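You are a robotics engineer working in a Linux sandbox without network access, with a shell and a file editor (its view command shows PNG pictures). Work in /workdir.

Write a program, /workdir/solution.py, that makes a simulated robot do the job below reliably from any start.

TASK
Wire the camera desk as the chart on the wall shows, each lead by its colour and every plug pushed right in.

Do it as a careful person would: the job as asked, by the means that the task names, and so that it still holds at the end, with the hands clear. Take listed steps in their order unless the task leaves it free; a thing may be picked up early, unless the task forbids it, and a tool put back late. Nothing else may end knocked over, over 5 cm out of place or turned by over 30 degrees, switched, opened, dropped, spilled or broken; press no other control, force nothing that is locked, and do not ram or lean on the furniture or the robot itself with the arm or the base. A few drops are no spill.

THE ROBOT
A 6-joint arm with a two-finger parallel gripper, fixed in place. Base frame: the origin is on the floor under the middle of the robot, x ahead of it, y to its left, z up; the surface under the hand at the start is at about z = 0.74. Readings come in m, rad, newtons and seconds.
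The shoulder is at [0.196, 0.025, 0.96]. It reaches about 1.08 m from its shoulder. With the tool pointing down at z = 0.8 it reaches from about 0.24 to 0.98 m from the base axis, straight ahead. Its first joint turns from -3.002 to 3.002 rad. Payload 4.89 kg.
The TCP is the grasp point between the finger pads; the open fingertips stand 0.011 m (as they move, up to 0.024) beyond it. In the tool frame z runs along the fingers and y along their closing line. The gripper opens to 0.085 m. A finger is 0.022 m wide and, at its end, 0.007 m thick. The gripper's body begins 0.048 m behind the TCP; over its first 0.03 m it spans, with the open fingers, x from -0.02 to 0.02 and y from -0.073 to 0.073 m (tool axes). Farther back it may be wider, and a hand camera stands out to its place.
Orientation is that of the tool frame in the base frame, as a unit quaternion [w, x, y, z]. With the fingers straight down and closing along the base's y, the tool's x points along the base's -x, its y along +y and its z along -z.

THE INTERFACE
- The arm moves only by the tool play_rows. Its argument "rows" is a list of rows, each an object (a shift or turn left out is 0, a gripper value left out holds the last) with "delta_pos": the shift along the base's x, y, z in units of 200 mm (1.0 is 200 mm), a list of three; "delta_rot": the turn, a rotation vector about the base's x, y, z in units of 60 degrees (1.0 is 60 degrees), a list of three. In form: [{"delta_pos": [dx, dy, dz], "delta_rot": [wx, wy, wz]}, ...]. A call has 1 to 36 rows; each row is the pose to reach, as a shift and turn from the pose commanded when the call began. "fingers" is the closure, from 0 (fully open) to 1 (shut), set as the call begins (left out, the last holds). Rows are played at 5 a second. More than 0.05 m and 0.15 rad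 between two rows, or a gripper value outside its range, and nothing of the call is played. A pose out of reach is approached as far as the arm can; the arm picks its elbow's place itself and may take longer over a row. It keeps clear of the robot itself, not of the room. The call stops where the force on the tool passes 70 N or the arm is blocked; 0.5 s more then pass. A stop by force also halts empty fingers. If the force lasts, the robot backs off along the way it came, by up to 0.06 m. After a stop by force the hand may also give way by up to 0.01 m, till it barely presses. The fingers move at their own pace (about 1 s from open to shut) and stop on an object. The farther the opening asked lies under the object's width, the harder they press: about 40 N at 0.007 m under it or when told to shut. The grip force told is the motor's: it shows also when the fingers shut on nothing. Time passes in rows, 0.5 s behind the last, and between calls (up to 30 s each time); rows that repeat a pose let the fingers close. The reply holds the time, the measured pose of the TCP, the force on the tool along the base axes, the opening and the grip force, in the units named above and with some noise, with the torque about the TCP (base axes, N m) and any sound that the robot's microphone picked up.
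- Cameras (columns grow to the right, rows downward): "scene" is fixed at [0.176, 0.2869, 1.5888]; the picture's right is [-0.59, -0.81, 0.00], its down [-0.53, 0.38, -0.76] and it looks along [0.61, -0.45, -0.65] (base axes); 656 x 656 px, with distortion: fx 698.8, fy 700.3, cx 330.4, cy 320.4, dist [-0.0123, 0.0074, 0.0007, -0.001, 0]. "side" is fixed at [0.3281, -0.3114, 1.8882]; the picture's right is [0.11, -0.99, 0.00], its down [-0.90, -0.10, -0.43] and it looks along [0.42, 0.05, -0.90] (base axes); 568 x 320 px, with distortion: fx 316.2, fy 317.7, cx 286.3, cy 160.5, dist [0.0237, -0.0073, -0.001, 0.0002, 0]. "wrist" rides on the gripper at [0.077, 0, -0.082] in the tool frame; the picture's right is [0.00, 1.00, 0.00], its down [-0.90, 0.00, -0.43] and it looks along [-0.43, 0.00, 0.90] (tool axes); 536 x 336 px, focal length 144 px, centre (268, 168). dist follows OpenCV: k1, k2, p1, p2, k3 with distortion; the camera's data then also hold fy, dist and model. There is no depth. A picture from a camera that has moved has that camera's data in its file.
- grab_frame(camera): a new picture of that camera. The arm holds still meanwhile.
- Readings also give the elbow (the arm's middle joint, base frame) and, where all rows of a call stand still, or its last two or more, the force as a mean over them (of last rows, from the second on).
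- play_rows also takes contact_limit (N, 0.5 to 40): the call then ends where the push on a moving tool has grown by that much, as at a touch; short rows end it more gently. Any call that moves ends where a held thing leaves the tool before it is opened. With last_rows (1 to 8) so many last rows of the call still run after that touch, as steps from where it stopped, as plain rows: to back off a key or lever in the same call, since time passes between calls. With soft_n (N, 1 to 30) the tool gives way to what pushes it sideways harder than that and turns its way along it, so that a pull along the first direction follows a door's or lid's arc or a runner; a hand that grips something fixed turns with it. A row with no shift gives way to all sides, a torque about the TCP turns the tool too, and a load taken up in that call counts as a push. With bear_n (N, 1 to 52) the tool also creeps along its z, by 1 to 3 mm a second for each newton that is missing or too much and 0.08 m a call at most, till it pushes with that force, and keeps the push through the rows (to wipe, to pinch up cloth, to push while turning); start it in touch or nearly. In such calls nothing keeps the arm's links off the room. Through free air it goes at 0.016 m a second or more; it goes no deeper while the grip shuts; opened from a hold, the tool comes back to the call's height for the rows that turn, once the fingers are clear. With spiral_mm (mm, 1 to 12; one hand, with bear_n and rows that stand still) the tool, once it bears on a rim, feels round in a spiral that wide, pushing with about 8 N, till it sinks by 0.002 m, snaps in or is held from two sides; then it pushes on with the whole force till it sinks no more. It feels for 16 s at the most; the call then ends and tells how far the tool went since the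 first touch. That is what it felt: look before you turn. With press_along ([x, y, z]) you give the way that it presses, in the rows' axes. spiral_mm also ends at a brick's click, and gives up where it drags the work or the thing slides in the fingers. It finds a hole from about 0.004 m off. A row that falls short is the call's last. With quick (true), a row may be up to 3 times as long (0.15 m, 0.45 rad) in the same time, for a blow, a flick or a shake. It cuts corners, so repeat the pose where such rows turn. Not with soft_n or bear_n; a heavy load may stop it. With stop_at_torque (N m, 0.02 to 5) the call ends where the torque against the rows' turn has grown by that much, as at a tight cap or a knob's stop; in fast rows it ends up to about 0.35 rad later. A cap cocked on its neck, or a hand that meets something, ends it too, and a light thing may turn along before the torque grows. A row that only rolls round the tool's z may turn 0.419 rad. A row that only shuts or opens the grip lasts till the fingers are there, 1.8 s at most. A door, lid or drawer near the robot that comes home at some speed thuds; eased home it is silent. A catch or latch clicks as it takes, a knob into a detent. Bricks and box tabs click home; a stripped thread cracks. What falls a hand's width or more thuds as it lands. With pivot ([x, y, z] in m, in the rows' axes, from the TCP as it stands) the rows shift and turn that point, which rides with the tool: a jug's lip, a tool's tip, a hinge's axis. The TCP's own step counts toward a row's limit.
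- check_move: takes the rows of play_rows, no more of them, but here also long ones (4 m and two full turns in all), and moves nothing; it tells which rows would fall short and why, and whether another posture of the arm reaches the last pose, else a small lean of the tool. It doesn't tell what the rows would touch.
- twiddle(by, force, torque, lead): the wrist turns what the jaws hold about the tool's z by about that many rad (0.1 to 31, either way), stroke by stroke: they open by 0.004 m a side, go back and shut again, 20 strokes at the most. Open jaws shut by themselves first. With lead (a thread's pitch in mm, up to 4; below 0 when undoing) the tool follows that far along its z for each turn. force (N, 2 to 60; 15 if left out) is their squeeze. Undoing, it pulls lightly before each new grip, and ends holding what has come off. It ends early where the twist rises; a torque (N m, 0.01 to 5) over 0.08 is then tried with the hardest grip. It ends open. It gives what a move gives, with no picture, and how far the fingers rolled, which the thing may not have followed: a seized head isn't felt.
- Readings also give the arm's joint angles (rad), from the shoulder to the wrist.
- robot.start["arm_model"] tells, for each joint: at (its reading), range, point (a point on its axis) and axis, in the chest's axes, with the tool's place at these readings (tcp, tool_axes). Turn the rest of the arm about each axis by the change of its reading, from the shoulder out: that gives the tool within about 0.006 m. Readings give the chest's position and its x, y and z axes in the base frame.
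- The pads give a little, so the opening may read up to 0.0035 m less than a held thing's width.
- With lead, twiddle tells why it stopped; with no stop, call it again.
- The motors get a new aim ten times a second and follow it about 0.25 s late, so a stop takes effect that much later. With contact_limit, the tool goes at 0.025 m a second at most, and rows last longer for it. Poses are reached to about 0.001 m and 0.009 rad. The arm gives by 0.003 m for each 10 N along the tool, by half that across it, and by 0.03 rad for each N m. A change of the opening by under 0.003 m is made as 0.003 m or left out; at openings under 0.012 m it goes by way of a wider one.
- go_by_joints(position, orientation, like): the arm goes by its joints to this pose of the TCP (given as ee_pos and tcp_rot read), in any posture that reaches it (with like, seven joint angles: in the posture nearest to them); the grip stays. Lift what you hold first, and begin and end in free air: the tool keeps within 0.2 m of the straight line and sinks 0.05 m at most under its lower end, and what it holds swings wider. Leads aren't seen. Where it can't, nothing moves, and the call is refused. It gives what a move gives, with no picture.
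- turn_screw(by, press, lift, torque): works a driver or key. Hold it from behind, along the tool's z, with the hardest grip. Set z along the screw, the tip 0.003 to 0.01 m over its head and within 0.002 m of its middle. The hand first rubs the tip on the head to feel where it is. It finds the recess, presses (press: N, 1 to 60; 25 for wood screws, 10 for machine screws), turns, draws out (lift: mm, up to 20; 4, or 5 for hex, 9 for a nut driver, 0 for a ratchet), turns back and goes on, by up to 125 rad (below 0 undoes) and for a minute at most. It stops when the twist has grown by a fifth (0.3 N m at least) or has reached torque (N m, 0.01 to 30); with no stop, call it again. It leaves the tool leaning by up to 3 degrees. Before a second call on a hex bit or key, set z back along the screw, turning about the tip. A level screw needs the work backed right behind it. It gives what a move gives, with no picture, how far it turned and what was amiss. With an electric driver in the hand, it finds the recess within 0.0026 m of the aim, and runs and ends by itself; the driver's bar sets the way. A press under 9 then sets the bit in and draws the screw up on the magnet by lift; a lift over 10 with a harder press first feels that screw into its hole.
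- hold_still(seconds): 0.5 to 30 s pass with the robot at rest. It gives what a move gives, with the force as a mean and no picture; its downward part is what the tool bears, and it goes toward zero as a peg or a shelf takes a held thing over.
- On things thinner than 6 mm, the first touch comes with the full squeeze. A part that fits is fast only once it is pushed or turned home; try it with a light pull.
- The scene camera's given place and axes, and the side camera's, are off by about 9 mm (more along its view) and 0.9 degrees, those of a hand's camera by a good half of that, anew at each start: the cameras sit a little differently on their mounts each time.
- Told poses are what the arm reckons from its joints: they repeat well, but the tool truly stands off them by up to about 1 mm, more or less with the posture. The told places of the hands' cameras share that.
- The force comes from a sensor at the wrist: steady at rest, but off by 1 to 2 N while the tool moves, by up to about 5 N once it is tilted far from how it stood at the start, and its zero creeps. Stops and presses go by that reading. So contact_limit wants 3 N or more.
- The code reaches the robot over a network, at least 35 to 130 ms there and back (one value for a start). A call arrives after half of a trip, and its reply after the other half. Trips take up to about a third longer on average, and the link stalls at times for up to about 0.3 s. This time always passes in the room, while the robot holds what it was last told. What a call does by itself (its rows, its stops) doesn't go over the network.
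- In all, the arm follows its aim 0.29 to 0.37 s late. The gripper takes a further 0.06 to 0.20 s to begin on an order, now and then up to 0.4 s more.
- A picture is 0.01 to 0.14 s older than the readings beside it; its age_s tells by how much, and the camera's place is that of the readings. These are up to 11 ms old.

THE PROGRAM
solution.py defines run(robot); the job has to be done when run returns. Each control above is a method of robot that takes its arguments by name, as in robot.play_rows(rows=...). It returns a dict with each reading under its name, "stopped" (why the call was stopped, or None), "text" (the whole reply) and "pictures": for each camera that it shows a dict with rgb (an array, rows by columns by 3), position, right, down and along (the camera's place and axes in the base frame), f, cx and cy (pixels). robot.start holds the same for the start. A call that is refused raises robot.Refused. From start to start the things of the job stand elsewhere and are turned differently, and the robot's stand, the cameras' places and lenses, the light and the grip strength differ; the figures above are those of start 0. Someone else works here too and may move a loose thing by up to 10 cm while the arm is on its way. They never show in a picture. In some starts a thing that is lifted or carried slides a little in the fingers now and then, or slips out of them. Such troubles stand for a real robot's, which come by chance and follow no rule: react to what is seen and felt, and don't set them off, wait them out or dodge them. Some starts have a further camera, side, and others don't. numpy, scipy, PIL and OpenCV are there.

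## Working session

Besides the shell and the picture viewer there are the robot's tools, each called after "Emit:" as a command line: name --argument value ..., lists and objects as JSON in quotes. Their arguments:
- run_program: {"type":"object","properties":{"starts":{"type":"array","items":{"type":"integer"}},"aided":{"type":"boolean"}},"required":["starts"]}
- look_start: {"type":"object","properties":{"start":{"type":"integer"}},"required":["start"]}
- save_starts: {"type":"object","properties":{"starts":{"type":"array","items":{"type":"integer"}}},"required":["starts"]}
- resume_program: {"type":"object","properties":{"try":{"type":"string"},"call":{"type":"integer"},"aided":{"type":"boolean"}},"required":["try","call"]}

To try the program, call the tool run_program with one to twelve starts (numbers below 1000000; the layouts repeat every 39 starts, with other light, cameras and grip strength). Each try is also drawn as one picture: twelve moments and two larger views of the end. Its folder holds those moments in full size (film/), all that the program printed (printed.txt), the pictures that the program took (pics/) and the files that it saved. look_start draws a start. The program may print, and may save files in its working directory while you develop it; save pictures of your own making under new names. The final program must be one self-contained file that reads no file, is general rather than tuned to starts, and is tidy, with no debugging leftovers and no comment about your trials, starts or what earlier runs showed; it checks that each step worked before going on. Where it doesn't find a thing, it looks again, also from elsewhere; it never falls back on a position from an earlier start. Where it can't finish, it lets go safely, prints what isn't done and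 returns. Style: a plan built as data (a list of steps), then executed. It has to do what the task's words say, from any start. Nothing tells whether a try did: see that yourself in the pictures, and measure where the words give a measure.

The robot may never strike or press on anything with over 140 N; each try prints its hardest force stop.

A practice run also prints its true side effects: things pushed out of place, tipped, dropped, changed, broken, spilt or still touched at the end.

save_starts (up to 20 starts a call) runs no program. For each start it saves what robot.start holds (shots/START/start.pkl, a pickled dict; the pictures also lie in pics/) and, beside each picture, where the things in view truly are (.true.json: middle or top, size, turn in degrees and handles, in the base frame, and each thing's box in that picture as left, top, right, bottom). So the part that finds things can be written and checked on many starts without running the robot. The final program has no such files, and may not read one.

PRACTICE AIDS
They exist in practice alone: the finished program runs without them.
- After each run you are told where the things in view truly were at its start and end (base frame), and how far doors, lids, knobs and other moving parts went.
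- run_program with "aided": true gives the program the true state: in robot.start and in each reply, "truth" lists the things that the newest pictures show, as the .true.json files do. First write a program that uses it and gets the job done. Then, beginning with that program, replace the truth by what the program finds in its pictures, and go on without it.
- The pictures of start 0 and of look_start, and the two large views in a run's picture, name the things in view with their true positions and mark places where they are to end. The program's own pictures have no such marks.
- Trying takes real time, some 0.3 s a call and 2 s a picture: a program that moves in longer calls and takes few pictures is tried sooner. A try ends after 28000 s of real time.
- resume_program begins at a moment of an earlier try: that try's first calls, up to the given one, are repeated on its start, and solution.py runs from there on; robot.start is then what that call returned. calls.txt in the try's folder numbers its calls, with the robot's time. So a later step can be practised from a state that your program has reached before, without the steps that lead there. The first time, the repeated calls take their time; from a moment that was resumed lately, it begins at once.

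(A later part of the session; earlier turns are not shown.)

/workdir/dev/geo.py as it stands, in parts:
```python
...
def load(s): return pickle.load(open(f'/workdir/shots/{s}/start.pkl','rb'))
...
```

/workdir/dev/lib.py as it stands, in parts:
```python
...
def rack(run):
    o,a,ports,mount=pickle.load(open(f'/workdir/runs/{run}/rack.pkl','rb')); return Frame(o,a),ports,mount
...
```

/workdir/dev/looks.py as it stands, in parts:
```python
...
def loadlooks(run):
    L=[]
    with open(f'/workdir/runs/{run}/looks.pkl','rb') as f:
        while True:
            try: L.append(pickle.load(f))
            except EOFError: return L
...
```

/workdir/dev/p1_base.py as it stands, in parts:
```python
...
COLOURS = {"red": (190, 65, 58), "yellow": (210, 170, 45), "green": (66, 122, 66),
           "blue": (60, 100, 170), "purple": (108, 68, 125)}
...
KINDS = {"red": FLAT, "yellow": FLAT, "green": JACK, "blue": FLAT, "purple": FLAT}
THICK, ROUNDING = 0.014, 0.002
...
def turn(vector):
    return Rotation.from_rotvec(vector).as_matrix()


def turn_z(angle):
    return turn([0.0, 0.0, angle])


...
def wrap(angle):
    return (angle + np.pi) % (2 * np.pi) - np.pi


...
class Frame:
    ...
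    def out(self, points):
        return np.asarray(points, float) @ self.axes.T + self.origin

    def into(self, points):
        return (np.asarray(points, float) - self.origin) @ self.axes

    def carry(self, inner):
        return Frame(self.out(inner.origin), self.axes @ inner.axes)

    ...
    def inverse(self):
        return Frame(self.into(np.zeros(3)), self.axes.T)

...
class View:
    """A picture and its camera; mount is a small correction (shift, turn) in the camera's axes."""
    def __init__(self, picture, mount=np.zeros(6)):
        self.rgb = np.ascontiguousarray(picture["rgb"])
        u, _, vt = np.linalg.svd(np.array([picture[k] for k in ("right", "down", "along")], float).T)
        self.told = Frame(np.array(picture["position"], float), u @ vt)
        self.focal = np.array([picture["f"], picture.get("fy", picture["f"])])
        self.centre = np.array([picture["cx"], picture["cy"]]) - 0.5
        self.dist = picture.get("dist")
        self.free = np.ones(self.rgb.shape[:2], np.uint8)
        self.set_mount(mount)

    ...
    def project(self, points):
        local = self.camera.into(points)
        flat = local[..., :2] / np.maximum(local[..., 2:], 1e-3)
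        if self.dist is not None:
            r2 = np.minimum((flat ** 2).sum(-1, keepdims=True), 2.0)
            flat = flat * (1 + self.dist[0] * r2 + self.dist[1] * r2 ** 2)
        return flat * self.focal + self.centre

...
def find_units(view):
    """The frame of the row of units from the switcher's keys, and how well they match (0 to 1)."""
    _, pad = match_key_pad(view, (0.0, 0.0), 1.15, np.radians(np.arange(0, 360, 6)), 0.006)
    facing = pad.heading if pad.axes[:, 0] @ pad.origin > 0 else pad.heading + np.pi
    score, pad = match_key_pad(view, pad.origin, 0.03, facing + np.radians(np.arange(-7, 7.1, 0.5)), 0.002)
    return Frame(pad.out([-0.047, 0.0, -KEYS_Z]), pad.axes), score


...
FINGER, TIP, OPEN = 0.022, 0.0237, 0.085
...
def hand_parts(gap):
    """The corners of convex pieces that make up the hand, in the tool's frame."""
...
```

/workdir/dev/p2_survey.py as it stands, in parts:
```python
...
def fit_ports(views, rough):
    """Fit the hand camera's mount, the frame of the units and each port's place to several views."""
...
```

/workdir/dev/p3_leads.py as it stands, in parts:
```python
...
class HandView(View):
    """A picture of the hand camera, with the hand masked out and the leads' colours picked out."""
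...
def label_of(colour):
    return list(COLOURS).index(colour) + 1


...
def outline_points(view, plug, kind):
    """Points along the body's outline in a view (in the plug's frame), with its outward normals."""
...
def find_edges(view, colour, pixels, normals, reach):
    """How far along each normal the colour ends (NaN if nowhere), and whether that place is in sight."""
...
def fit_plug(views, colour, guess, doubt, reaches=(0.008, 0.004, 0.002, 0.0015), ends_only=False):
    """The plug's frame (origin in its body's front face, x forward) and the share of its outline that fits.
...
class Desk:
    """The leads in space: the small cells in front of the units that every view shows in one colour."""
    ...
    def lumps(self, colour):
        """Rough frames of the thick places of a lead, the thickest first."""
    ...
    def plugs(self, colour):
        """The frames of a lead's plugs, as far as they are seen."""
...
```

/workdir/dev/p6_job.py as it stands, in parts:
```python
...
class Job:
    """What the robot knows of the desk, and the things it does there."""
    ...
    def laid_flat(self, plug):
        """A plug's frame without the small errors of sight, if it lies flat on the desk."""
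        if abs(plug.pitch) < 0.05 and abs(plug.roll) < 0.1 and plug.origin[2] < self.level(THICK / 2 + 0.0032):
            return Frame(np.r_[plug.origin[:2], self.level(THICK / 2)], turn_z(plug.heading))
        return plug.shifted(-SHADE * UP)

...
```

View /workdir/dev/a.png

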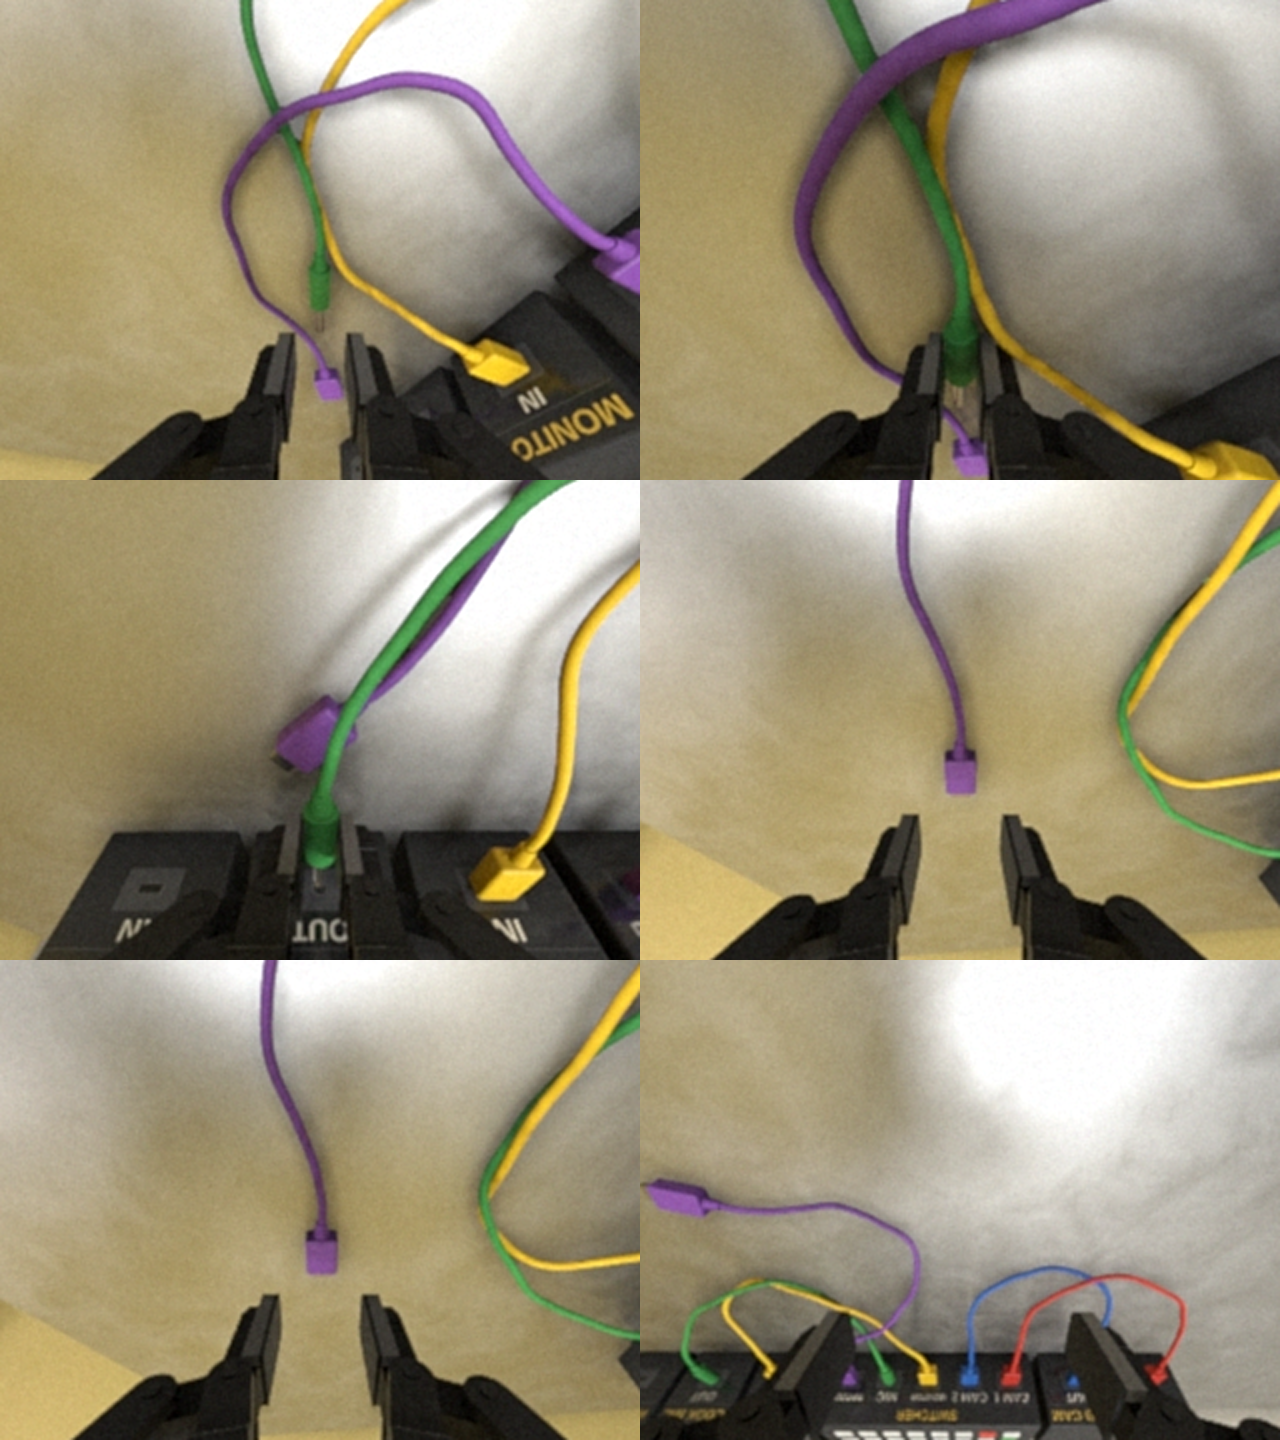

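```bash
cd /workdir/dev; cat lib.py | head -40; cat > replay.py <<'EOF'
"""Load pictures of a non-debug run as HandViews."""
import sys, json, glob, cv2, numpy as np
sys.path.insert(0,'/workdir/dev')
src=''.join(open(f'/workdir/dev/{n}.py').read() for n in ('p1_base','p2_survey','p3_leads','p4_arm','p5_plan','p6_job'))
S={'__name__':'replayed','DEBUG':lambda *a,**k:None}
import types; M=types.ModuleType('replayed'); sys.modules['replayed']=M; M.DEBUG=lambda *a,**k:None
exec(compile(src,'sol','exec'),M.__dict__)
globals().update({k:v for k,v in M.__dict__.items() if not k.startswith('__')})
def picture(run,k,cam='wrist'):
    P=f'/workdir/runs/{run}/pics/{k:03d}_{cam}'
    j=json.load(open(P+'.json')); j['rgb']=cv2.imread(P+'.png')[...,::-1]; return j
CAM=Frame(np.array([0.077,0,-0.082]),np.array([[0,1,0],[-0.902,0,-0.431],[-0.431,0,0.902]]).T)
def tool_of(pic):
    return View(pic).told.carry(CAM.inverse())
def hview(run,k,mount=np.zeros(6),gap=OPEN):
    p=picture(run,k); return HandView(p,mount,tool_of(p),hand_parts(gap) if gap else [])
def numbers(run): return sorted(int(f.split('/')[-1].split('_')[0]) for f in glob.glob(f'/workdir/runs/{run}/pics/*wrist.json'))
def label_image(v):
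    pal=np.array([(128,128,128)]+list(COLOURS.values()),np.uint8)
    return (pal[v.labels]*(0.3+0.7*v.free[...,None])).astype(np.uint8)
EOF
python3 - <<'EOF'
from replay import *
R='016_start201'
print(numbers(R)[:30])
rows=[]
for k in (578,627):
    v=hview(R,k,gap=0.034)
    rows.append(np.hstack([v.rgb,label_image(v)]))
    print(v.rgb[150,245:260], v.purity['yellow'][165,250:286].round(2), v.purity['purple'][165,250:286].round(2))
cv2.imwrite('a.png',np.vstack(rows)[...,::-1])
EOF
```

```text
import sys,time,pickle
exec(open('/workdir/dev/p1_base.py').read()); [exec(open('/workdir/dev/'+f).read(),globals()) for f in ('p2_survey.py','p3_leads.py','p4_arm.py','p5_plan.py','p6_job.py')]
from looks import *
np.set_printoptions(suppress=True,linewidth=200,precision=4)
VERB=[0]
def DEBUG(kind,**k):
    if VERB[0]: print(kind,k)
def hv(l,mount=None): return HandView(l['picture'],l['mount'] if mount is None else mount,Frame(*l['tool']),hand_parts(l['gap']))
def tplug(t):
    h=np.radians(t['yaw']+90); R=turn_z(h); nose=t['size'][2]-0.042
    return Frame(np.array(t['centre'])+R[:,0]*(0.042-nose)/2,R)
def show_fit(v,colour,plug,z=10,half=20,reach=2,gamma=1.0,label=''):
    kind=KINDS[colour]; c=v.project(plug.out([-0.021,0,0])).round().astype(int)
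    M=np.array([[z,0,-(c[0]-half)*z+(z-1)/2],[0,z,-(c[1]-half)*z+(z-1)/2]],float)
    im=cv2.warpAffine(((v.rgb[...,::-1]/255.)**gamma*255).astype(np.uint8),M,(2*half*z,2*half*z),flags=cv2.INTER_CUBIC)
    pts,n=outline_points(v,plug,kind); px=v.project(plug.out(pts)); e,seen=find_edges(v,colour,px,n,reach)
    f=lambda p:tuple((M@np.r_[p,1]).round().astype(int).tolist())
    for p,nn,ee in zip(px,n,e):
        cv2.circle(im,f(p),2,(255,255,255),-1)
        if np.isfinite(ee): cv2.circle(im,f(p+nn*ee),2,(255,0,255),-1)
    im=np.ascontiguousarray(im[::-1,::-1]); cv2.putText(im,str(label),(5,20),0,0.6,(255,255,0),2)
    return im
PAL=np.array(list(COLOURS.values()))[:,::-1]
def rack(run):
    o,a,ports,mount=pickle.load(open(f'/workdir/runs/{run}/rack.pkl','rb')); return Frame(o,a),ports,mount
def top(U,points,labels,yc,label='',half=0.2,depth=0.33,s=1000):
    P=U.into(points); o=np.argsort(P[:,2]); P=P[o]; labels=labels[o]
    im=np.full((int(depth*s),int(2*half*s),3),30,np.uint8)
    for p,l in zip(P,labels):
        c,r=int((yc+half-p[1])*s),int(-p[0]*s); col=PAL[l-1]*(0.6+p[2]*12)+p[2]*1500
        cv2.rectangle(im,(c-1,r-1),(c+1,r+1),np.clip(col,0,255).tolist(),-1)
    cv2.putText(im,str(label),(5,im.shape[0]-8),0,0.6,(255,255,0),2); cv2.rectangle(im,(0,0),im.shape[1::-1],(90,90,90),1); return im
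def labelim(v): return np.where(v.labels[...,None]>0,PAL[v.labels.astype(int)-1][...,::-1],0).astype(np.uint8)
[0, 2, 5, 9, 12, 15, 17, 19, 22, 24, 26, 29, 31, 33, 36, 38, 41, 43, 45, 48, 50, 52, 55, 57, 59, 62, 64, 66, 69, 72]
[[177 156 108]
 [177 158 112]
 [178 161 111]
 [173 157 109]
 [170 153 106]
 [171 154 106]
 [172 156 105]
 [175 160 108]
 [170 155 106]
 [169 150 104]
 [166 150 103]
 [168 150 104]
 [167 149 104]
 [161 144  97]
 [158 141  95]] [0.   0.   0.   0.04 0.04 0.04 0.   0.   0.   0.   0.   0.   0.   0.
 0.   0.   0.   0.   0.   0.   0.   0.   0.   0.   0.   0.   0.   0.
 0.   0.   0.   0.   0.02 0.03 0.02 0.01] [0.   0.   0.   0.   0.   0.   0.   0.   0.   0.   0.32 0.76 0.91 0.93
 0.94 0.94 0.93 0.96 0.99 0.96 0.96 0.96 0.95 0.9  0.81 0.49 0.   0.
 0.   0.   0.   0.   0.   0.   0.   0.  ]
[[172 156 108]
 [172 155 109]
 [167 151 105]
 [164 150 103]
 [169 154 105]
 [172 155 107]
 [167 150 104]
 [165 147 104]
 [168 151 105]
 [164 147 100]
 [164 149 101]
 [161 148 100]
 [159 144  98]
 [155 139  96]
 [152 137  95]] [0.   0.   0.01 0.02 0.02 0.03 0.06 0.03 0.   0.   0.   0.   0.   0.
 0.   0.   0.   0.   0.   0.   0.   0.   0.   0.   0.   0.   0.   0.
 0.   0.   0.   0.01 0.01 0.04 0.06 0.05] [0.   0.   0.   0.   0.   0.   0.   0.   0.   0.   0.04 0.47 0.83 0.96
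 0.95 0.94 0.94 0.94 0.93 0.95 0.94 0.97 0.96 0.96 0.89 0.74 0.3  0.
 0.   0.   0.   0.   0.   0.   0.   0.  ]
```

View /workdir/dev/a.png

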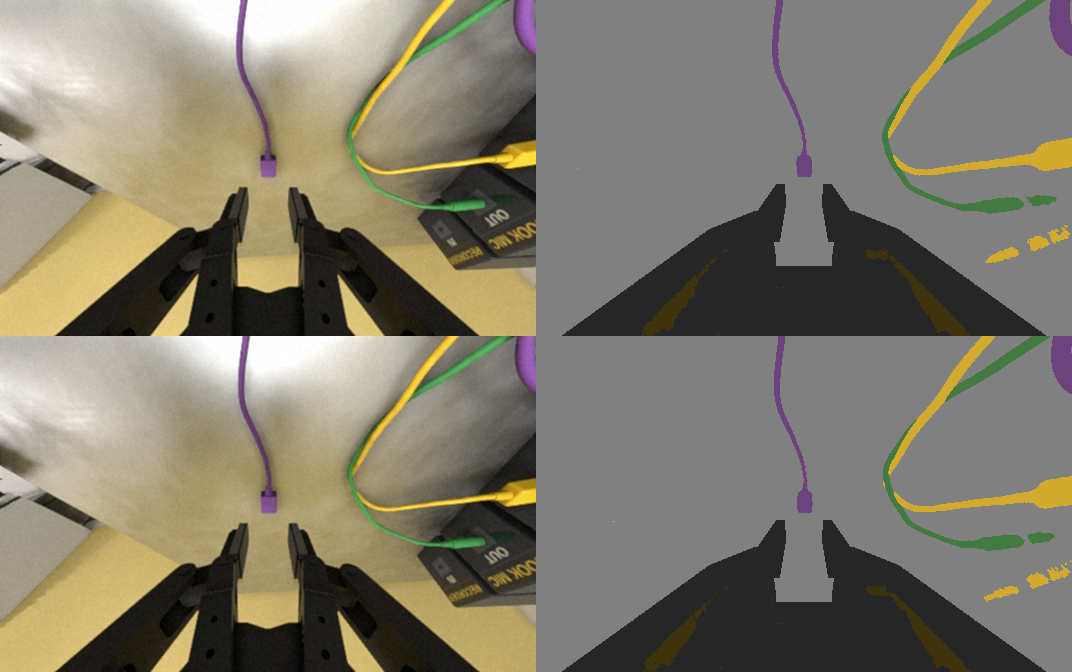

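```bash
cd /workdir/dev; cat > t34.py <<'EOF'
from replay import *
import pickle
np.set_printoptions(suppress=True,linewidth=200,precision=4)
R='016_start201'; N=numbers(R)
U,s=find_units(View(picture(R,N[2]))); print(U.origin,s)
views=[hview(R,k) for k in N[4:16]]
mount,U,ports=fit_ports(views,U); print(mount*1000,U.origin,np.degrees(U.heading))
pickle.dump((mount,U.origin,U.axes,ports),open('r201.pkl','wb'))
for hk in (578,627,676):
    i=N.index(hk)
    # last views per station
    ks=[];seen=[]
    for k in N[i-1::-1][:21]:
        t=tool_of(picture(R,k)).origin
        if all(np.linalg.norm(t-o)>0.004 for o in seen): seen.append(t); ks.append(k)
    vs=[hview(R,k,mount) for k in ks]
    print(hk,ks)
    d=Desk(vs,U,-0.57,0.1)
    M.DEBUG=lambda kind,**k: print('  ',kind,k)
    pl=[p for p in d.plugs('purple') if U.into(p.origin)[0]<-0.1][0]
    print(' plug',U.into(pl.origin)*1000,np.degrees([pl.heading,pl.pitch,pl.roll]))
    j=Job.__new__(Job); j.units=U
    pl=j.laid_flat(pl)
    v=hview(R,hk,mount,0.034)
    seen,fit=fit_plug([v],'purple',pl,[0.003,0.003,0.0005,0.02,0.02,0.05],(0.005,0.002))
    print(' flat',U.into(pl.origin)*1000,' hover',pl.into(seen.origin)*1000,fit)
EOF
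python3 t34.py
```

```text
[ 0.749  -0.1684  0.74  ] 0.93651813
[-0.0294  0.4209  3.0928 -0.5562 -4.7528  0.4107] [ 0.7428 -0.1697  0.7411] -0.009369114526078668
578 [576, 574, 572, 570, 568, 566, 564, 561, 559, 557, 555, 553, 551, 549]
   plug {'colour': 'purple', 'at': array([-0.    , -0.1049,  0.042 ]), 'fit': np.float64(0.7608695652173914), 'stub': (array([-0.24,  0.24]), [0.71, 0.76])}
   plug {'colour': 'purple', 'at': array([-0.266 , -0.1831,  0.015 ]), 'fit': np.float64(0.7701149425287356), 'stub': (array([-1.  ,  0.78]), [0.75, 0.77])}
 plug [-265.9505 -183.0777   14.9854] [-107.4548   17.5908    2.2372]
 flat [-265.9505 -183.0777   14.3854]  hover [-4.471  -0.318  -0.3922] 0.6122448979591837
627 [625, 623, 621, 619, 617, 615, 613, 611, 609, 607, 605, 603, 601, 599, 596, 594]
   plug {'colour': 'purple', 'at': array([-0.0001, -0.1051,  0.0416]), 'fit': np.float64(0.8109756097560976), 'stub': (array([-0.28,  0.28]), [0.74, 0.81])}
   plug {'colour': 'purple', 'at': array([-0.2653, -0.1842,  0.0096]), 'fit': np.float64(0.7485148514851485), 'stub': (array([-1.,  1.]), [0.76, 0.75])}
 plug [-265.2704 -184.1596    9.5954] [-105.5663    5.4644   -0.6618]
 flat [-265.2704 -184.1596    8.9954]  hover [-1.986  -0.603  -0.4688] 0.6739130434782609
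676 [674, 672, 670, 668, 666, 664, 662, 660, 658, 656, 654, 652, 650, 648, 646, 644]
   plug {'colour': 'purple', 'at': array([-0.0002, -0.105 ,  0.0416]), 'fit': np.float64(0.822429906542056), 'stub': (array([-0.19,  0.19]), [0.73, 0.82])}
   plug {'colour': 'purple', 'at': array([-0.2659, -0.1829,  0.0145]), 'fit': np.float64(0.701195219123506), 'stub': (array([-1. ,  0.7]), [0.75, 0.7])}
 plug [-265.9034 -182.8787   14.4624] [-107.8014   16.7838    2.0779]
 flat [-265.9034 -182.8787   13.8624]  hover [-3.827   0.2694 -0.3716] 0.625
```

```bash
cd /workdir/dev; cat >> replay.py <<'EOF'
def show_fit(v,colour,plug,z=8,half=20,reach=2,label=''):
    kind=KINDS[colour]; c=v.project(plug.out([-0.021,0,0])).round().astype(int)
    W=np.array([[z,0,-(c[0]-half)*z+(z-1)/2],[0,z,-(c[1]-half)*z+(z-1)/2]],float)
    im=cv2.warpAffine(np.ascontiguousarray(v.rgb[...,::-1]),W,(2*half*z,2*half*z),flags=cv2.INTER_CUBIC)
    pts,n=outline_points(v,plug,kind); px=v.project(plug.out(pts)); e,seen=find_edges(v,colour,px,n,reach)
    f=lambda p:tuple((W@np.r_[p,1]).round().astype(int).tolist())
    for p,nn,ee in zip(px,n,e):
        cv2.circle(im,f(p),2,(255,255,255),-1)
        if np.isfinite(ee): cv2.circle(im,f(p+nn*ee),2,(0,255,0),-1)
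    cv2.putText(im,str(label),(5,20),0,0.6,(255,255,0),2)
    return im
def tile(ims,n=4):
    ims=list(ims)+[np.zeros_like(ims[0])]*(-len(ims)%n)
    return np.vstack([np.hstack(ims[i:i+n]) for i in range(0,len(ims),n)])
EOF
cat > t35.py <<'EOF'
from replay import *
import pickle
np.set_printoptions(suppress=True,linewidth=200,precision=4)
R='016_start201'; N=numbers(R)
mount,o,a,ports=pickle.load(open('r201.pkl','rb')); U=Frame(o,a)
ks=[576, 574, 572, 570, 568, 566, 564, 561, 559, 557, 555, 553, 551, 549]
vs=[hview(R,k,mount) for k in ks]
d=Desk(vs,U,-0.57,0.1)
for l in d.lumps('purple'): print('lump',U.into(l.origin)*1000,np.degrees(l.heading))
pl=[p for p in d.plugs('purple') if U.into(p.origin)[0]<-0.1][0]
ims=[]
for k,v in zip(ks,vs):
    dep=v.camera.into(pl.origin)[2]; px=v.project(pl.origin); print(k,dep,px)
    if 0.05<dep<0.36 and 0<px[0]<536 and 0<px[1]<336: ims.append(show_fit(v,'purple',pl,label=k))
cv2.imwrite('a.png',tile(ims))
EOF
python3 t35.py
```

```text
lump [ -32.9238 -104.1507   41.5998] -178.39614639634752
lump [-256.0101 -152.691    10.4653] 71.46674485053352
576 0.19810571297947963 [163.9263  98.1869]
574 0.12372120694262237 [101.4441 -96.6526]
572 0.2686469213351318 [233.9061 159.8884]
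570 0.1691972401753804 [213.7309  60.0201]
568 0.18928170308109338 [281.0939 108.4257]
566 0.09705551606239063 [ 292.057  -123.8819]
564 0.20841105912819363 [334.3921 140.4652]
561 0.1018066976150603 [405.4373 -36.5118]
559 0.19620030052801454 [397.984   96.6663]
557 0.1234772294402394 [474.8795 -95.6024]
555 0.267250685557234 [406.6426 159.6705]
553 0.1671335981272508 [488.9257  57.8509]
551 0.18890657451567142 [524.7316 108.8571]
549 0.09615302539055827 [ 774.1069 -125.5168]
```

View /workdir/dev/a.png

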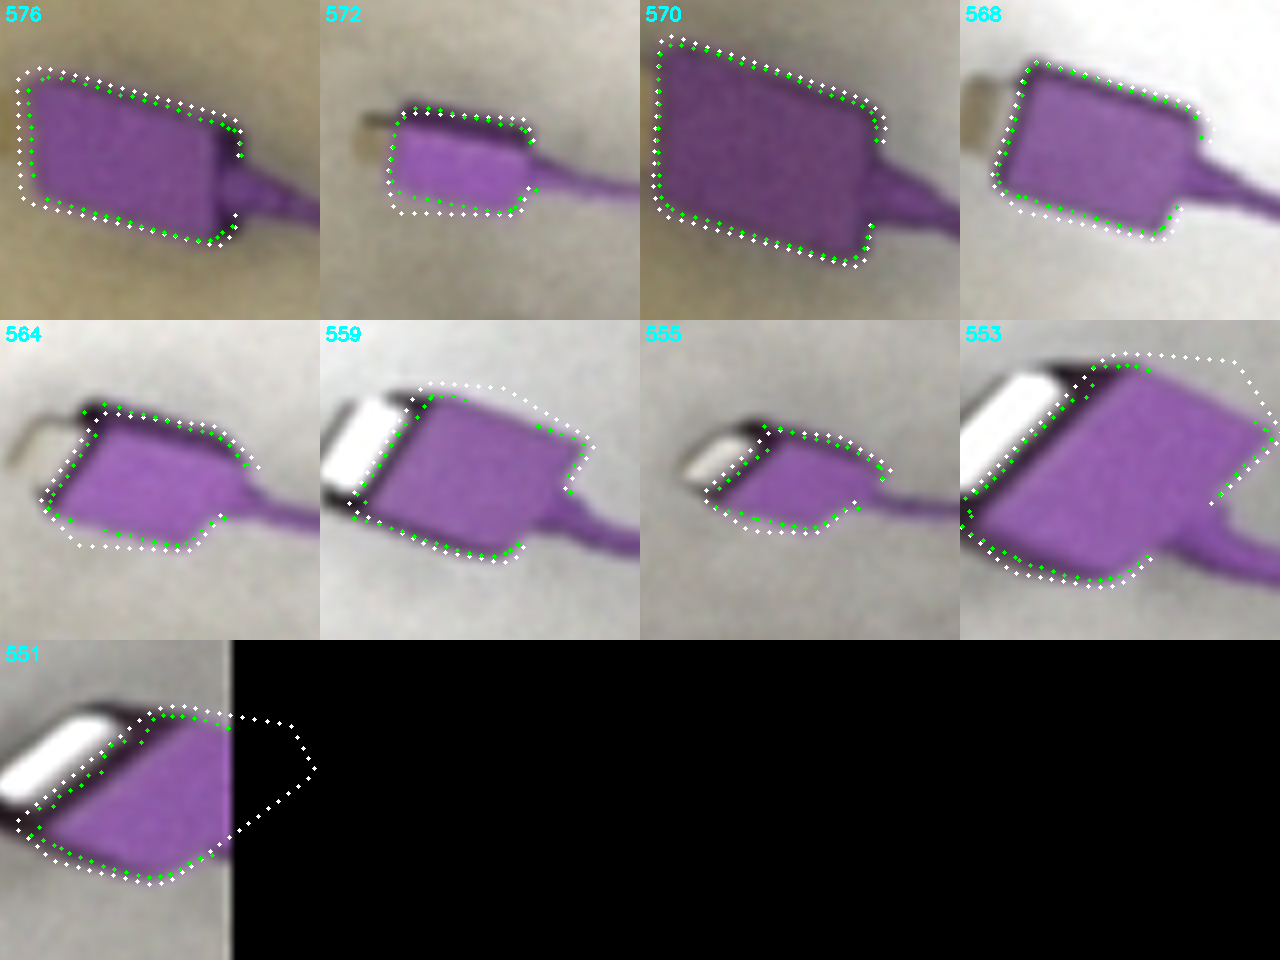

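```bash
cd /workdir/dev; cat looks.py; ls -d ../runs/01[2-5]*/looks.pkl | wc -l; ls -d ../runs/01[2-5]*/ | tr '\n' ' '; du -sh ../runs; df -h /workdir | tail -1; grep -h "^GRASP" ../runs/01[345]*/debug.txt | awk '{for(i=1;i<=NF;i++) if($i=="tilt") print $(i+1)}' | sort -n | uniq -c | tr '\n' ';'
```

```text
import pickle,cv2,numpy as np,sys,glob
def loadlooks(run):
    L=[]
    with open(f'/workdir/runs/{run}/looks.pkl','rb') as f:
        while True:
            try: L.append(pickle.load(f))
            except EOFError: return L
def sheet(ims,cols,name='/workdir/dev/a.png'):
    while len(ims)%cols: ims.append(ims[0]*0)
    cv2.imwrite(name,np.vstack([np.hstack(ims[i:i+cols]) for i in range(0,len(ims),cols)]))
def crop(rgb,box,z,label):
    x0,y0,x1,y1=box
    im=cv2.resize(np.ascontiguousarray(rgb[::-1,::-1,::-1][y0:y1,x0:x1]),None,fx=z,fy=z,interpolation=cv2.INTER_CUBIC)
    cv2.putText(im,str(label),(5,20),0,0.7,(255,255,0),2); return im
if __name__=='__main__':
    L=loadlooks(sys.argv[1]); mode=sys.argv[2]; idx=[int(a) for a in sys.argv[3:]]
    box,z,cols={'c':((208,70,328,190),3,5),'m':((148,50,388,230),2,3),'f':((0,0,536,336),1,3)}[mode]
    sheet([crop(L[i]['picture']['rgb'],box,z,i) for i in idx],cols)
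37
../runs/012_start44/ ../runs/012_start48/ ../runs/012_start49/ ../runs/012_start51/ ../runs/012_start52/ ../runs/012_start54/ ../runs/012_start55/ ../runs/012_start61/ ../runs/012_start64/ ../runs/012_start72/ ../runs/013_start101/ ../runs/013_start102/ ../runs/013_start106/ ../runs/013_start107/ ../runs/013_start109/ ../runs/013_start110/ ../runs/013_start112/ ../runs/013_start49/ ../runs/013_start95/ ../runs/013_start96/ ../runs/013_start97/ ../runs/013_start98/ ../runs/014_start106/ ../runs/014_start116/ ../runs/014_start124/ ../runs/014_start125/ ../runs/014_start51/ ../runs/015_start101/ ../runs/015_start110/ ../runs/015_start114/ ../runs/015_start115/ ../runs/015_start117/ ../runs/015_start124/ ../runs/015_start128/ ../runs/015_start138/ ../runs/015_start144/ ../runs/015_start147/ 7.5G	../runs
/dev/vda        252G  9.5G   72G  12% /
      1 75;      2 78;      1 79;      1 80;      1 82;      1 84;      2 85;      2 86;     11 87;      5 88;      4 89;    323 90;      1 92;      1 94;
```

```bash
cd /workdir/dev; cat > t36.py <<'EOF'
from replay import *
from looks import loadlooks
import pickle,re,os
np.set_printoptions(suppress=True,linewidth=200,precision=1)
out=[]
runs=sorted(d.split('/')[-2] for d in glob.glob('/workdir/runs/01[2-5]*/looks.pkl'))[int(sys.argv[1])::2]
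for run in runs:
    L=loadlooks(run); o,a,ports,mount=pickle.load(open(f'/workdir/runs/{run}/rack.pkl','rb')); U=Frame(o,a)
    last=None
    for line in open(f'/workdir/runs/{run}/debug.txt'):
        m=re.match(r'  desk \d+ (\d+) views, look (\d+)',line)
        if m: last=int(m[2]); continue
        m=re.match(r'GRASP (\w+) (?!RESEAT).*?\[(.*?)\] h (\S+) p (\S+)',line)
        if not m: continue
        colour=m[1]; at=np.array(m[2].split(),float)/1000; h=np.radians(float(m[3])); p=np.radians(float(m[4]))
        guess=U.carry(Frame(at,turn_z(h)@turn([0,-p,0])))
        ks=[];seen=[]
        for k in range(last,15,-1):
            if L[k]['gap']<0.08: break
            t=L[k]['tool'][0]
            if all(np.linalg.norm(t-s)>0.004 for s in seen): seen.append(t); ks.append(k)
        ks=[k for k in ks if abs(U.into(L[k]['tool'][0])[1]-at[1])<0.3]
        if len(ks)<3: continue
        ts=[t for k in ks for t in (L[k]['truth'] or []) if t['name']==colour+' plug']
        if not ts: continue
        t=min(ts,key=lambda t:np.linalg.norm(np.array(t['centre'])-guess.out([-0.02,0,0])))
        Rm=turn_z(np.radians(t['yaw']+90))@turn([0,-np.radians(t['tilt']-90),0])
        true=Frame(np.array(t['centre'])+Rm[:,0]*(0.084-t['size'][2])/2,Rm)
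        if np.linalg.norm(true.origin-guess.origin)>0.02: continue
        vs=[HandView(L[k]['picture'],mount,Frame(*L[k]['tool']),hand_parts(L[k]['gap'])) for k in ks]
        kind=KINDS[colour]
        free,ff=fit_plug(vs,colour,guess,[0.006,0.006,0.006,0.01 if kind.round else 0.3,0.3,0.3])
        g=Frame(np.r_[free.origin[:2],U.origin[2]+THICK/2+0.0008],turn_z(free.heading))
        flat,fl=fit_plug(vs,colour,g,[0.006,0.006,0.0002,0.002,0.002,0.3])
        d=Desk(vs,U,at[1]-0.07,at[1]+0.07)
        loc=free.into(d.points); oth=d.labels!=label_of(colour)
        under=(oth&(loc[:,0]>-0.055)&(loc[:,0]<kind.nose+0.008)&(abs(loc[:,1])<kind.width/2+0.012)&(d.points[:,2]<free.origin[2]+0.01)).sum()
        out.append(dict(run=run,look=last,colour=colour,at=at,tz=(t['centre'][2]-0.747)*1000,tilt=t['tilt']-90,ff=ff,fl=fl,under=under,n=len(ks),
            z=(free.out([-0.016,0,0])[2]-U.origin[2]-0.007)*1000,pitch=np.degrees(free.pitch),roll=np.degrees(free.roll),efree=true.into(free.origin)*1000,eflat=true.into(flat.origin)*1000,
            hfree=np.degrees(wrap(free.heading-true.heading)),hflat=np.degrees(wrap(flat.heading-true.heading))))
    del L
pickle.dump(out,open(f'flat{sys.argv[1]}.pkl','wb'))
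EOF
(OMP_NUM_THREADS=1 python3 t36.py 0 & OMP_NUM_THREADS=1 python3 t36.py 1; wait) 2>&1 | tail -5; python3 - <<'EOF'
import pickle,numpy as np
np.set_printoptions(suppress=True,linewidth=200,precision=1)
O=pickle.load(open('flat0.pkl','rb'))+pickle.load(open('flat1.pkl','rb'))
print(len(O))
fl=[o for o in O if abs(o['tilt'])<0.5 and abs(o['tz'])<0.6]
print('flat',len(fl))
for k in ('z','pitch','roll','hfree','hflat'): print(k,np.percentile([o[k] for o in fl],[0,1,10,50,90,99,100]))
print('dfit',np.percentile([100*(o['fl']-o['ff']) for o in fl],[0,1,10,50,90,99,100]))
print('efree',np.mean([o['efree'] for o in fl],0),np.std([o['efree'] for o in fl],0),'eflat',np.mean([o['eflat'] for o in fl],0),np.std([o['eflat'] for o in fl],0))
for o in O:
    if abs(o['tilt'])>=1.5 or abs(o['tz'])>1.4 or abs(o['pitch'])>2.8 or abs(o['roll'])>5.7 or o['z']>3.2:
        print(o['run'],o['look'],o['colour'][:3],f"true z{o['tz']:.0f} p{o['tilt']:.0f} | z{o['z']:.1f} p{o['pitch']:.1f} r{o['roll']:.1f} fit {o['ff']:.2f} flat {o['fl']:.2f} under {o['under']}")
EOF
```

```text
Traceback (most recent call last):
  File "/workdir/dev/t36.py", line 8, in <module>
    L=loadlooks(run); o,a,ports,mount=pickle.load(open(f'/workdir/runs/{run}/rack.pkl','rb')); U=Frame(o,a)
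                                                  ~~~~^^^^^^^^^^^^^^^^^^^^^^^^^^^^^^^^^^^^^^
FileNotFoundError: [Errno 2] No such file or directory: '/workdir/runs/013_start106/rack.pkl'Traceback (most recent call last):
  File "<stdin>", line 3, in <module>
FileNotFoundError: [Errno 2] No such file or directory: 'flat0.pkl'
```

```bash
cd /workdir/dev; sed -i "s#glob.glob('/workdir/runs/01\[2-5\]\*/looks.pkl')#glob.glob('/workdir/runs/01[2-5]*/rack.pkl')#" t36.py; cat > t37.py <<'EOF'
import pickle,numpy as np
np.set_printoptions(suppress=True,linewidth=200,precision=1)
O=pickle.load(open('flat0.pkl','rb'))+pickle.load(open('flat1.pkl','rb'))
print(len(O))
fl=[o for o in O if abs(o['tilt'])<0.5 and abs(o['tz'])<0.6]
print('flat',len(fl))
for k in ('z','pitch','roll','hfree','hflat'): print(k,np.percentile([o[k] for o in fl],[0,1,10,50,90,99,100]))
print('dfit',np.percentile([100*(o['fl']-o['ff']) for o in fl],[0,1,10,50,90,99,100]))
print('efree',np.mean([o['efree'] for o in fl],0),np.std([o['efree'] for o in fl],0),'eflat',np.mean([o['eflat'] for o in fl],0),np.std([o['eflat'] for o in fl],0))
for o in O:
    if abs(o['tilt'])>=1.5 or abs(o['tz'])>1.4 or abs(o['pitch'])>2.8 or abs(o['roll'])>5.7 or o['z']>3.2:
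        print(o['run'],o['look'],o['colour'][:3],f"true z{o['tz']:.0f} p{o['tilt']:.0f} | z{o['z']:.1f} p{o['pitch']:.1f} r{o['roll']:.1f} fit {o['ff']:.2f} flat {o['fl']:.2f} under {o['under']}")
EOF
(OMP_NUM_THREADS=1 python3 t36.py 0 & OMP_NUM_THREADS=1 python3 t36.py 1; wait) 2>&1 | tail -5; python3 t37.py
```

```text
501
flat 450
z [-0.4 -0.1  0.1  0.6  1.1  1.5  1.7]
pitch [-1.8 -1.2 -0.2  0.5  1.4  3.1  4.1]
roll [-5.8 -4.7 -2.6 -0.1  1.8  4.4  6.3]
hfree [-1.3 -0.8 -0.4  0.2  0.8  1.5  2.1]
hflat [-0.9 -0.6 -0.3  0.2  0.7  1.4  1.7]
dfit [-3.2 -1.8 -0.8  0.   0.8  1.9  2.4]
efree [-0.1  0.1  1.5] [0.6 0.7 0.8] eflat [-0.1  0.1  1.4] [0.6 0.7 0.7]
012_start49 43 blu true z1 p-2 | z0.9 p-0.9 r0.6 fit 0.83 flat 0.84 under 0
012_start49 152 yel true z2 p-7 | z2.2 p-7.2 r1.2 fit 0.97 flat 0.85 under 0
012_start49 164 yel true z7 p-15 | z7.5 p-15.0 r-19.5 fit 0.75 flat 0.32 under 0
012_start49 172 yel true z7 p-13 | z7.4 p-12.9 r-19.7 fit 0.96 flat 0.46 under 0
012_start49 180 yel true z6 p-11 | z6.5 p-11.7 r-16.8 fit 0.96 flat 0.48 under 5
012_start49 188 yel true z6 p-12 | z6.6 p-12.7 r-18.7 fit 0.94 flat 0.46 under 2
012_start49 196 yel true z6 p-11 | z6.7 p-11.9 r-18.3 fit 0.97 flat 0.46 under 3
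012_start49 204 yel true z6 p-11 | z6.3 p-11.8 r-16.6 fit 0.96 flat 0.51 under 5
012_start49 212 yel true z6 p-11 | z6.5 p-11.9 r-17.9 fit 0.94 flat 0.47 under 6
012_start49 220 yel true z6 p-11 | z6.4 p-11.4 r-17.5 fit 0.96 flat 0.45 under 7
012_start55 199 gre true z0 p-2 | z1.4 p-2.9 r-0.0 fit 0.88 flat 0.87 under 7
012_start64 64 blu true z0 p0 | z1.6 p2.8 r6.3 fit 0.94 flat 0.95 under 0
012_start64 93 yel true z0 p0 | z1.1 p1.6 r-5.8 fit 0.91 flat 0.90 under 0
013_start101 114 yel true z3 p-11 | z3.5 p-10.6 r1.3 fit 0.95 flat 0.76 under 0
013_start110 35 red true z0 p0 | z1.1 p2.8 r-0.7 fit 0.99 flat 0.97 under 0
013_start110 224 gre true z0 p-3 | z1.6 p-2.3 r0.0 fit 0.96 flat 0.96 under 1103
013_start110 234 gre true z0 p-3 | z1.6 p-2.7 r-0.0 fit 0.96 flat 0.95 under 1113
013_start110 244 gre true z0 p-3 | z1.5 p-2.4 r0.0 fit 0.96 flat 0.96 under 1165
013_start110 254 gre true z0 p-3 | z1.3 p-2.3 r0.0 fit 0.97 flat 0.96 under 1123
013_start110 264 gre true z0 p-3 | z1.6 p-2.4 r-0.0 fit 0.97 flat 0.94 under 1120
013_start110 276 gre true z0 p-3 | z1.6 p-2.5 r-0.0 fit 0.71 flat 0.70 under 0
013_start110 288 gre true z0 p-2 | z1.0 p-1.8 r0.0 fit 0.80 flat 0.79 under 126
013_start49 43 blu true z1 p-2 | z1.4 p-1.1 r0.3 fit 0.85 flat 0.82 under 0
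013_start49 149 gre true z0 p-4 | z2.0 p-3.0 r0.0 fit 0.98 flat 0.97 under 72
013_start49 160 gre true z0 p-3 | z1.6 p-2.2 r0.0 fit 0.99 flat 0.99 under 0
013_start49 169 yel true z2 p-6 | z1.9 p-5.7 r0.1 fit 0.90 flat 0.87 under 0
013_start49 181 yel true z3 p-12 | z3.9 p-12.3 r0.5 fit 0.80 flat 0.64 under 0
013_start49 193 yel true z7 p-15 | z7.8 p-15.0 r-18.7 fit 0.73 flat 0.32 under 0
013_start96 25 blu true z0 p0 | z1.3 p3.2 r-1.7 fit 0.93 flat 0.94 under 0
013_start96 51 blu true z0 p0 | z1.7 p4.1 r2.4 fit 0.95 flat 0.94 under 0
013_start98 90 gre true z0 p-2 | z1.1 p-0.9 r-0.0 fit 0.97 flat 0.97 under 0
014_start125 25 red true z0 p0 | z1.6 p3.2 r-2.1 fit 0.97 flat 0.98 under 0
014_start125 89 yel true z3 p-10 | z4.6 p-9.1 r-2.7 fit 0.88 flat 0.69 under 24
015_start101 98 yel true z3 p-12 | z3.6 p-10.4 r0.8 fit 0.96 flat 0.76 under 0
015_start114 73 yel true z1 p-2 | z0.8 p-1.6 r-0.2 fit 0.95 flat 0.95 under 0
015_start128 35 blu true z0 p0 | z1.3 p3.0 r-1.1 fit 0.93 flat 0.93 under 0
015_start128 48 blu true z0 p0 | z1.4 p4.0 r-4.4 fit 0.91 flat 0.92 under 0
012_start51 103 pur true z1 p-4 | z1.7 p-4.4 r-1.3 fit 0.93 flat 0.92 under 279
012_start51 116 pur true z1 p-4 | z1.8 p-3.7 r0.2 fit 0.87 flat 0.86 under 400
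012_start51 129 pur true z1 p-4 | z1.6 p-3.7 r-0.3 fit 0.92 flat 0.92 under 382
012_start51 142 pur true z1 p-4 | z1.8 p-4.3 r1.7 fit 0.94 flat 0.90 under 387
012_start51 163 pur true z1 p-5 | z1.9 p-3.3 r1.8 fit 0.82 flat 0.81 under 306
012_start51 179 pur true z1 p-5 | z2.2 p-3.7 r0.9 fit 0.81 flat 0.81 under 299
012_start51 197 pur true z1 p-4 | z1.7 p-2.4 r-0.3 fit 0.91 flat 0.89 under 0
012_start54 83 yel true z0 p0 | z0.7 p2.8 r-2.7 fit 0.91 flat 0.88 under 0
013_start97 96 gre true z1 p2 | z1.0 p2.0 r-0.0 fit 0.97 flat 0.95 under 59
014_start51 103 pur true z1 p-4 | z1.6 p-3.6 r-1.1 fit 0.90 flat 0.88 under 276
014_start51 124 pur true z1 p-3 | z1.7 p-3.4 r1.5 fit 0.89 flat 0.88 under 288
014_start51 138 pur true z1 p-3 | z1.7 p-4.1 r0.2 fit 0.85 flat 0.84 under 136
014_start51 170 gre true z1 p-8 | z3.1 p-7.1 r0.1 fit 0.99 flat 0.87 under 0
015_start110 70 gre true z0 p-3 | z1.4 p-2.5 r0.0 fit 0.97 flat 0.97 under 25
015_start110 187 gre true z1 p-5 | z1.7 p-4.8 r-0.1 fit 0.90 flat 0.88 under 96
015_start110 203 gre true z1 p-5 | z1.5 p-4.6 r-0.1 fit 0.90 flat 0.88 under 88
015_start138 84 gre true z0 p-3 | z1.5 p-2.4 r-0.1 fit 0.98 flat 0.97 under 0
015_start138 163 pur true z1 p-2 | z1.1 p-0.4 r-1.7 fit 0.87 flat 0.87 under 153
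015_start147 130 pur true z0 p0 | z1.2 p4.0 r2.1 fit 0.93 flat 0.94 under 0
```

```bash
cd /workdir/dev; cat > t38.py <<'EOF'
from replay import *
import pickle
np.set_printoptions(suppress=True,linewidth=200,precision=1)
R='016_start201'; N=numbers(R)
mount,o,a,ports=pickle.load(open('r201.pkl','rb')); U=Frame(o,a)
H=[k for k in N if k>500 and abs(picture(R,k)['position'][2]-0.888)<0.006 and picture(R,k)['along'][1]<-0.6]
print(H)
for hk in H[:9]+H[-4:]:
    i=N.index(hk); ks=[];seen=[]
    for k in N[i-1::-1][:23]:
        if k in H: break
        t=tool_of(picture(R,k)).origin
        if all(np.linalg.norm(t-o)>0.004 for o in seen): seen.append(t); ks.append(k)
    vs=[hview(R,k,mount) for k in ks]
    d=Desk(vs,U,-0.3,-0.05)
    free=[p for p in d.plugs('purple') if U.into(p.origin)[0]<-0.1]
    if not free: print(hk,'none'); continue
    free,ff=fit_plug(vs,'purple',free[0],[0.006,0.006,0.006,0.3,0.3,0.3],(0.0015,))
    g=Frame(np.r_[free.origin[:2],U.origin[2]+THICK/2+0.0008],turn_z(free.heading))
    flat,fl=fit_plug(vs,'purple',g,[0.006,0.006,0.0002,0.002,0.002,0.3])
    v=hview(R,hk,mount,0.034); j=Job.__new__(Job); j.units=U
    res=[]
    for p in (free,flat):
        p=j.laid_flat(p); s,f=fit_plug([v],'purple',p,[0.003,0.003,0.0005,0.02,0.02,0.05],(0.005,0.002)); res.append((p.into(s.origin)*1000,round(f,2)))
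    print(hk,len(ks),U.into(free.origin)*1000,np.degrees([free.heading,free.pitch,free.roll]),round(ff,2),'flat',U.into(flat.origin)*1000,round(np.degrees(flat.heading),1),round(fl,2),*res)
EOF
python3 t38.py
```

```text
[578, 627, 676, 726, 775, 824, 872, 921, 970, 1031, 1080, 1129, 1178, 1226, 1275, 1324, 1372, 1421, 1469, 1518, 1566, 1627, 1676, 1724, 1773, 1821, 1870, 1918, 1967, 2015, 2063, 2112, 2160, 2221, 2269, 2318, 2366, 2414, 2463, 2511, 2559, 2608, 2656, 2704, 2753, 2813, 2861, 2910, 2958]
578 14 [-266.  -183.1   15.1] [-107.6   17.9    2.4] 0.75 flat [-265.3 -184.6    7.5] -105.3 0.76 (array([-4.6, -0.3, -0.4]), np.float64(0.61)) (array([-0.1, -0.8, -0.8]), np.float64(0.8))
627 16 [-265.1 -184.6    7.7] [-105.1    1.    -1. ] 0.79 flat [-265.1 -184.6    7.5] -105.1 0.79 (array([-0.3, -0.7, -0.8]), np.float64(0.82)) (array([-0.4, -0.7, -0.8]), np.float64(0.84))
676 16 [-266.1 -182.9   14.9] [-108.2   17.7    2.4] 0.7 flat [-265.3 -184.6    7.5] -105.4 0.78 (array([-4.1,  0.4, -0.4]), np.float64(0.65)) (array([ 0.2, -0.4, -0.8]), np.float64(0.85))
726 16 [-266.2 -182.9   15.2] [-108.4   18.4    3.7] 0.71 flat [-265.2 -184.8    7.4] -105.1 0.79 (array([-4.7,  0.3, -0.3]), np.float64(0.65)) (array([-0.8, -0.5, -0.7]), np.float64(0.81))
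775 16 [-265.9 -183.1   14.8] [-107.6   17.2    1.3] 0.73 flat [-265.2 -184.8    7.5] -105.0 0.79 (array([-4. , -0.3, -0.3]), np.float64(0.64)) (array([ 0. , -0.7, -0.7]), np.float64(0.9))
824 16 [-266.2 -182.7   14.9] [-108.3   17.8    2.2] 0.72 flat [-265.3 -184.5    7.5] -105.3 0.78 (array([-4.1,  0.2, -0.4]), np.float64(0.55)) (array([ 0.1, -0.4, -0.8]), np.float64(0.79))
872 16 [-265.8 -182.9   14.6] [-107.4   16.8    1.8] 0.74 flat [-265.3 -184.6    7.6] -105.3 0.79 (array([-4. , -0.1, -0.4]), np.float64(0.62)) (array([ 0. , -0.7, -0.7]), np.float64(0.88))
921 16 [-265.3 -184.6    7.8] [-105.5    1.4   -0.1] 0.79 flat [-265.3 -184.7    7.4] -105.4 0.78 (array([-0. , -0.1, -0.8]), np.float64(0.8)) (array([-0.1, -0.1, -0.8]), np.float64(0.8))
970 16 [-266.1 -182.8   14.5] [-108.    17.3    2.2] 0.73 flat [-265.3 -184.5    7.3] -105.3 0.79 (array([-4.1,  0. , -0.3]), np.float64(0.6)) (array([-0.2, -0.6, -0.8]), np.float64(0.82))
2813 21 [-266.1 -182.9   15. ] [-108.2   18.1    2.5] 0.71 flat [-265.3 -184.6    7.3] -105.4 0.78 (array([-4.4,  0. , -0.4]), np.float64(0.65)) (array([-0.2, -0.8, -0.8]), np.float64(0.75))
2861 16 [-266. -183.   15.] [-108.    17.9    1.9] 0.71 flat [-265.1 -184.7    7.4] -105.0 0.77 (array([-4.6, -0.1, -0.4]), np.float64(0.6)) (array([-0.6, -0.6, -0.8]), np.float64(0.86))
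2910 16 [-266.1 -183.    15.2] [-108.2   18.7    3. ] 0.72 flat [-265.2 -184.8    7.4] -105.3 0.78 (array([-3.9, -0.1, -0.4]), np.float64(0.58)) (array([ 0.2, -0.5, -0.7]), np.float64(0.8))
2958 16 [-265.9 -182.9   14.2] [-107.7   16.3    1.8] 0.72 flat [-265.2 -184.6    7.4] -105.4 0.78 (array([-3.4, -0.3, -0.4]), np.float64(0.62)) (array([ 0.3, -0.8, -0.7]), np.float64(0.89))
```

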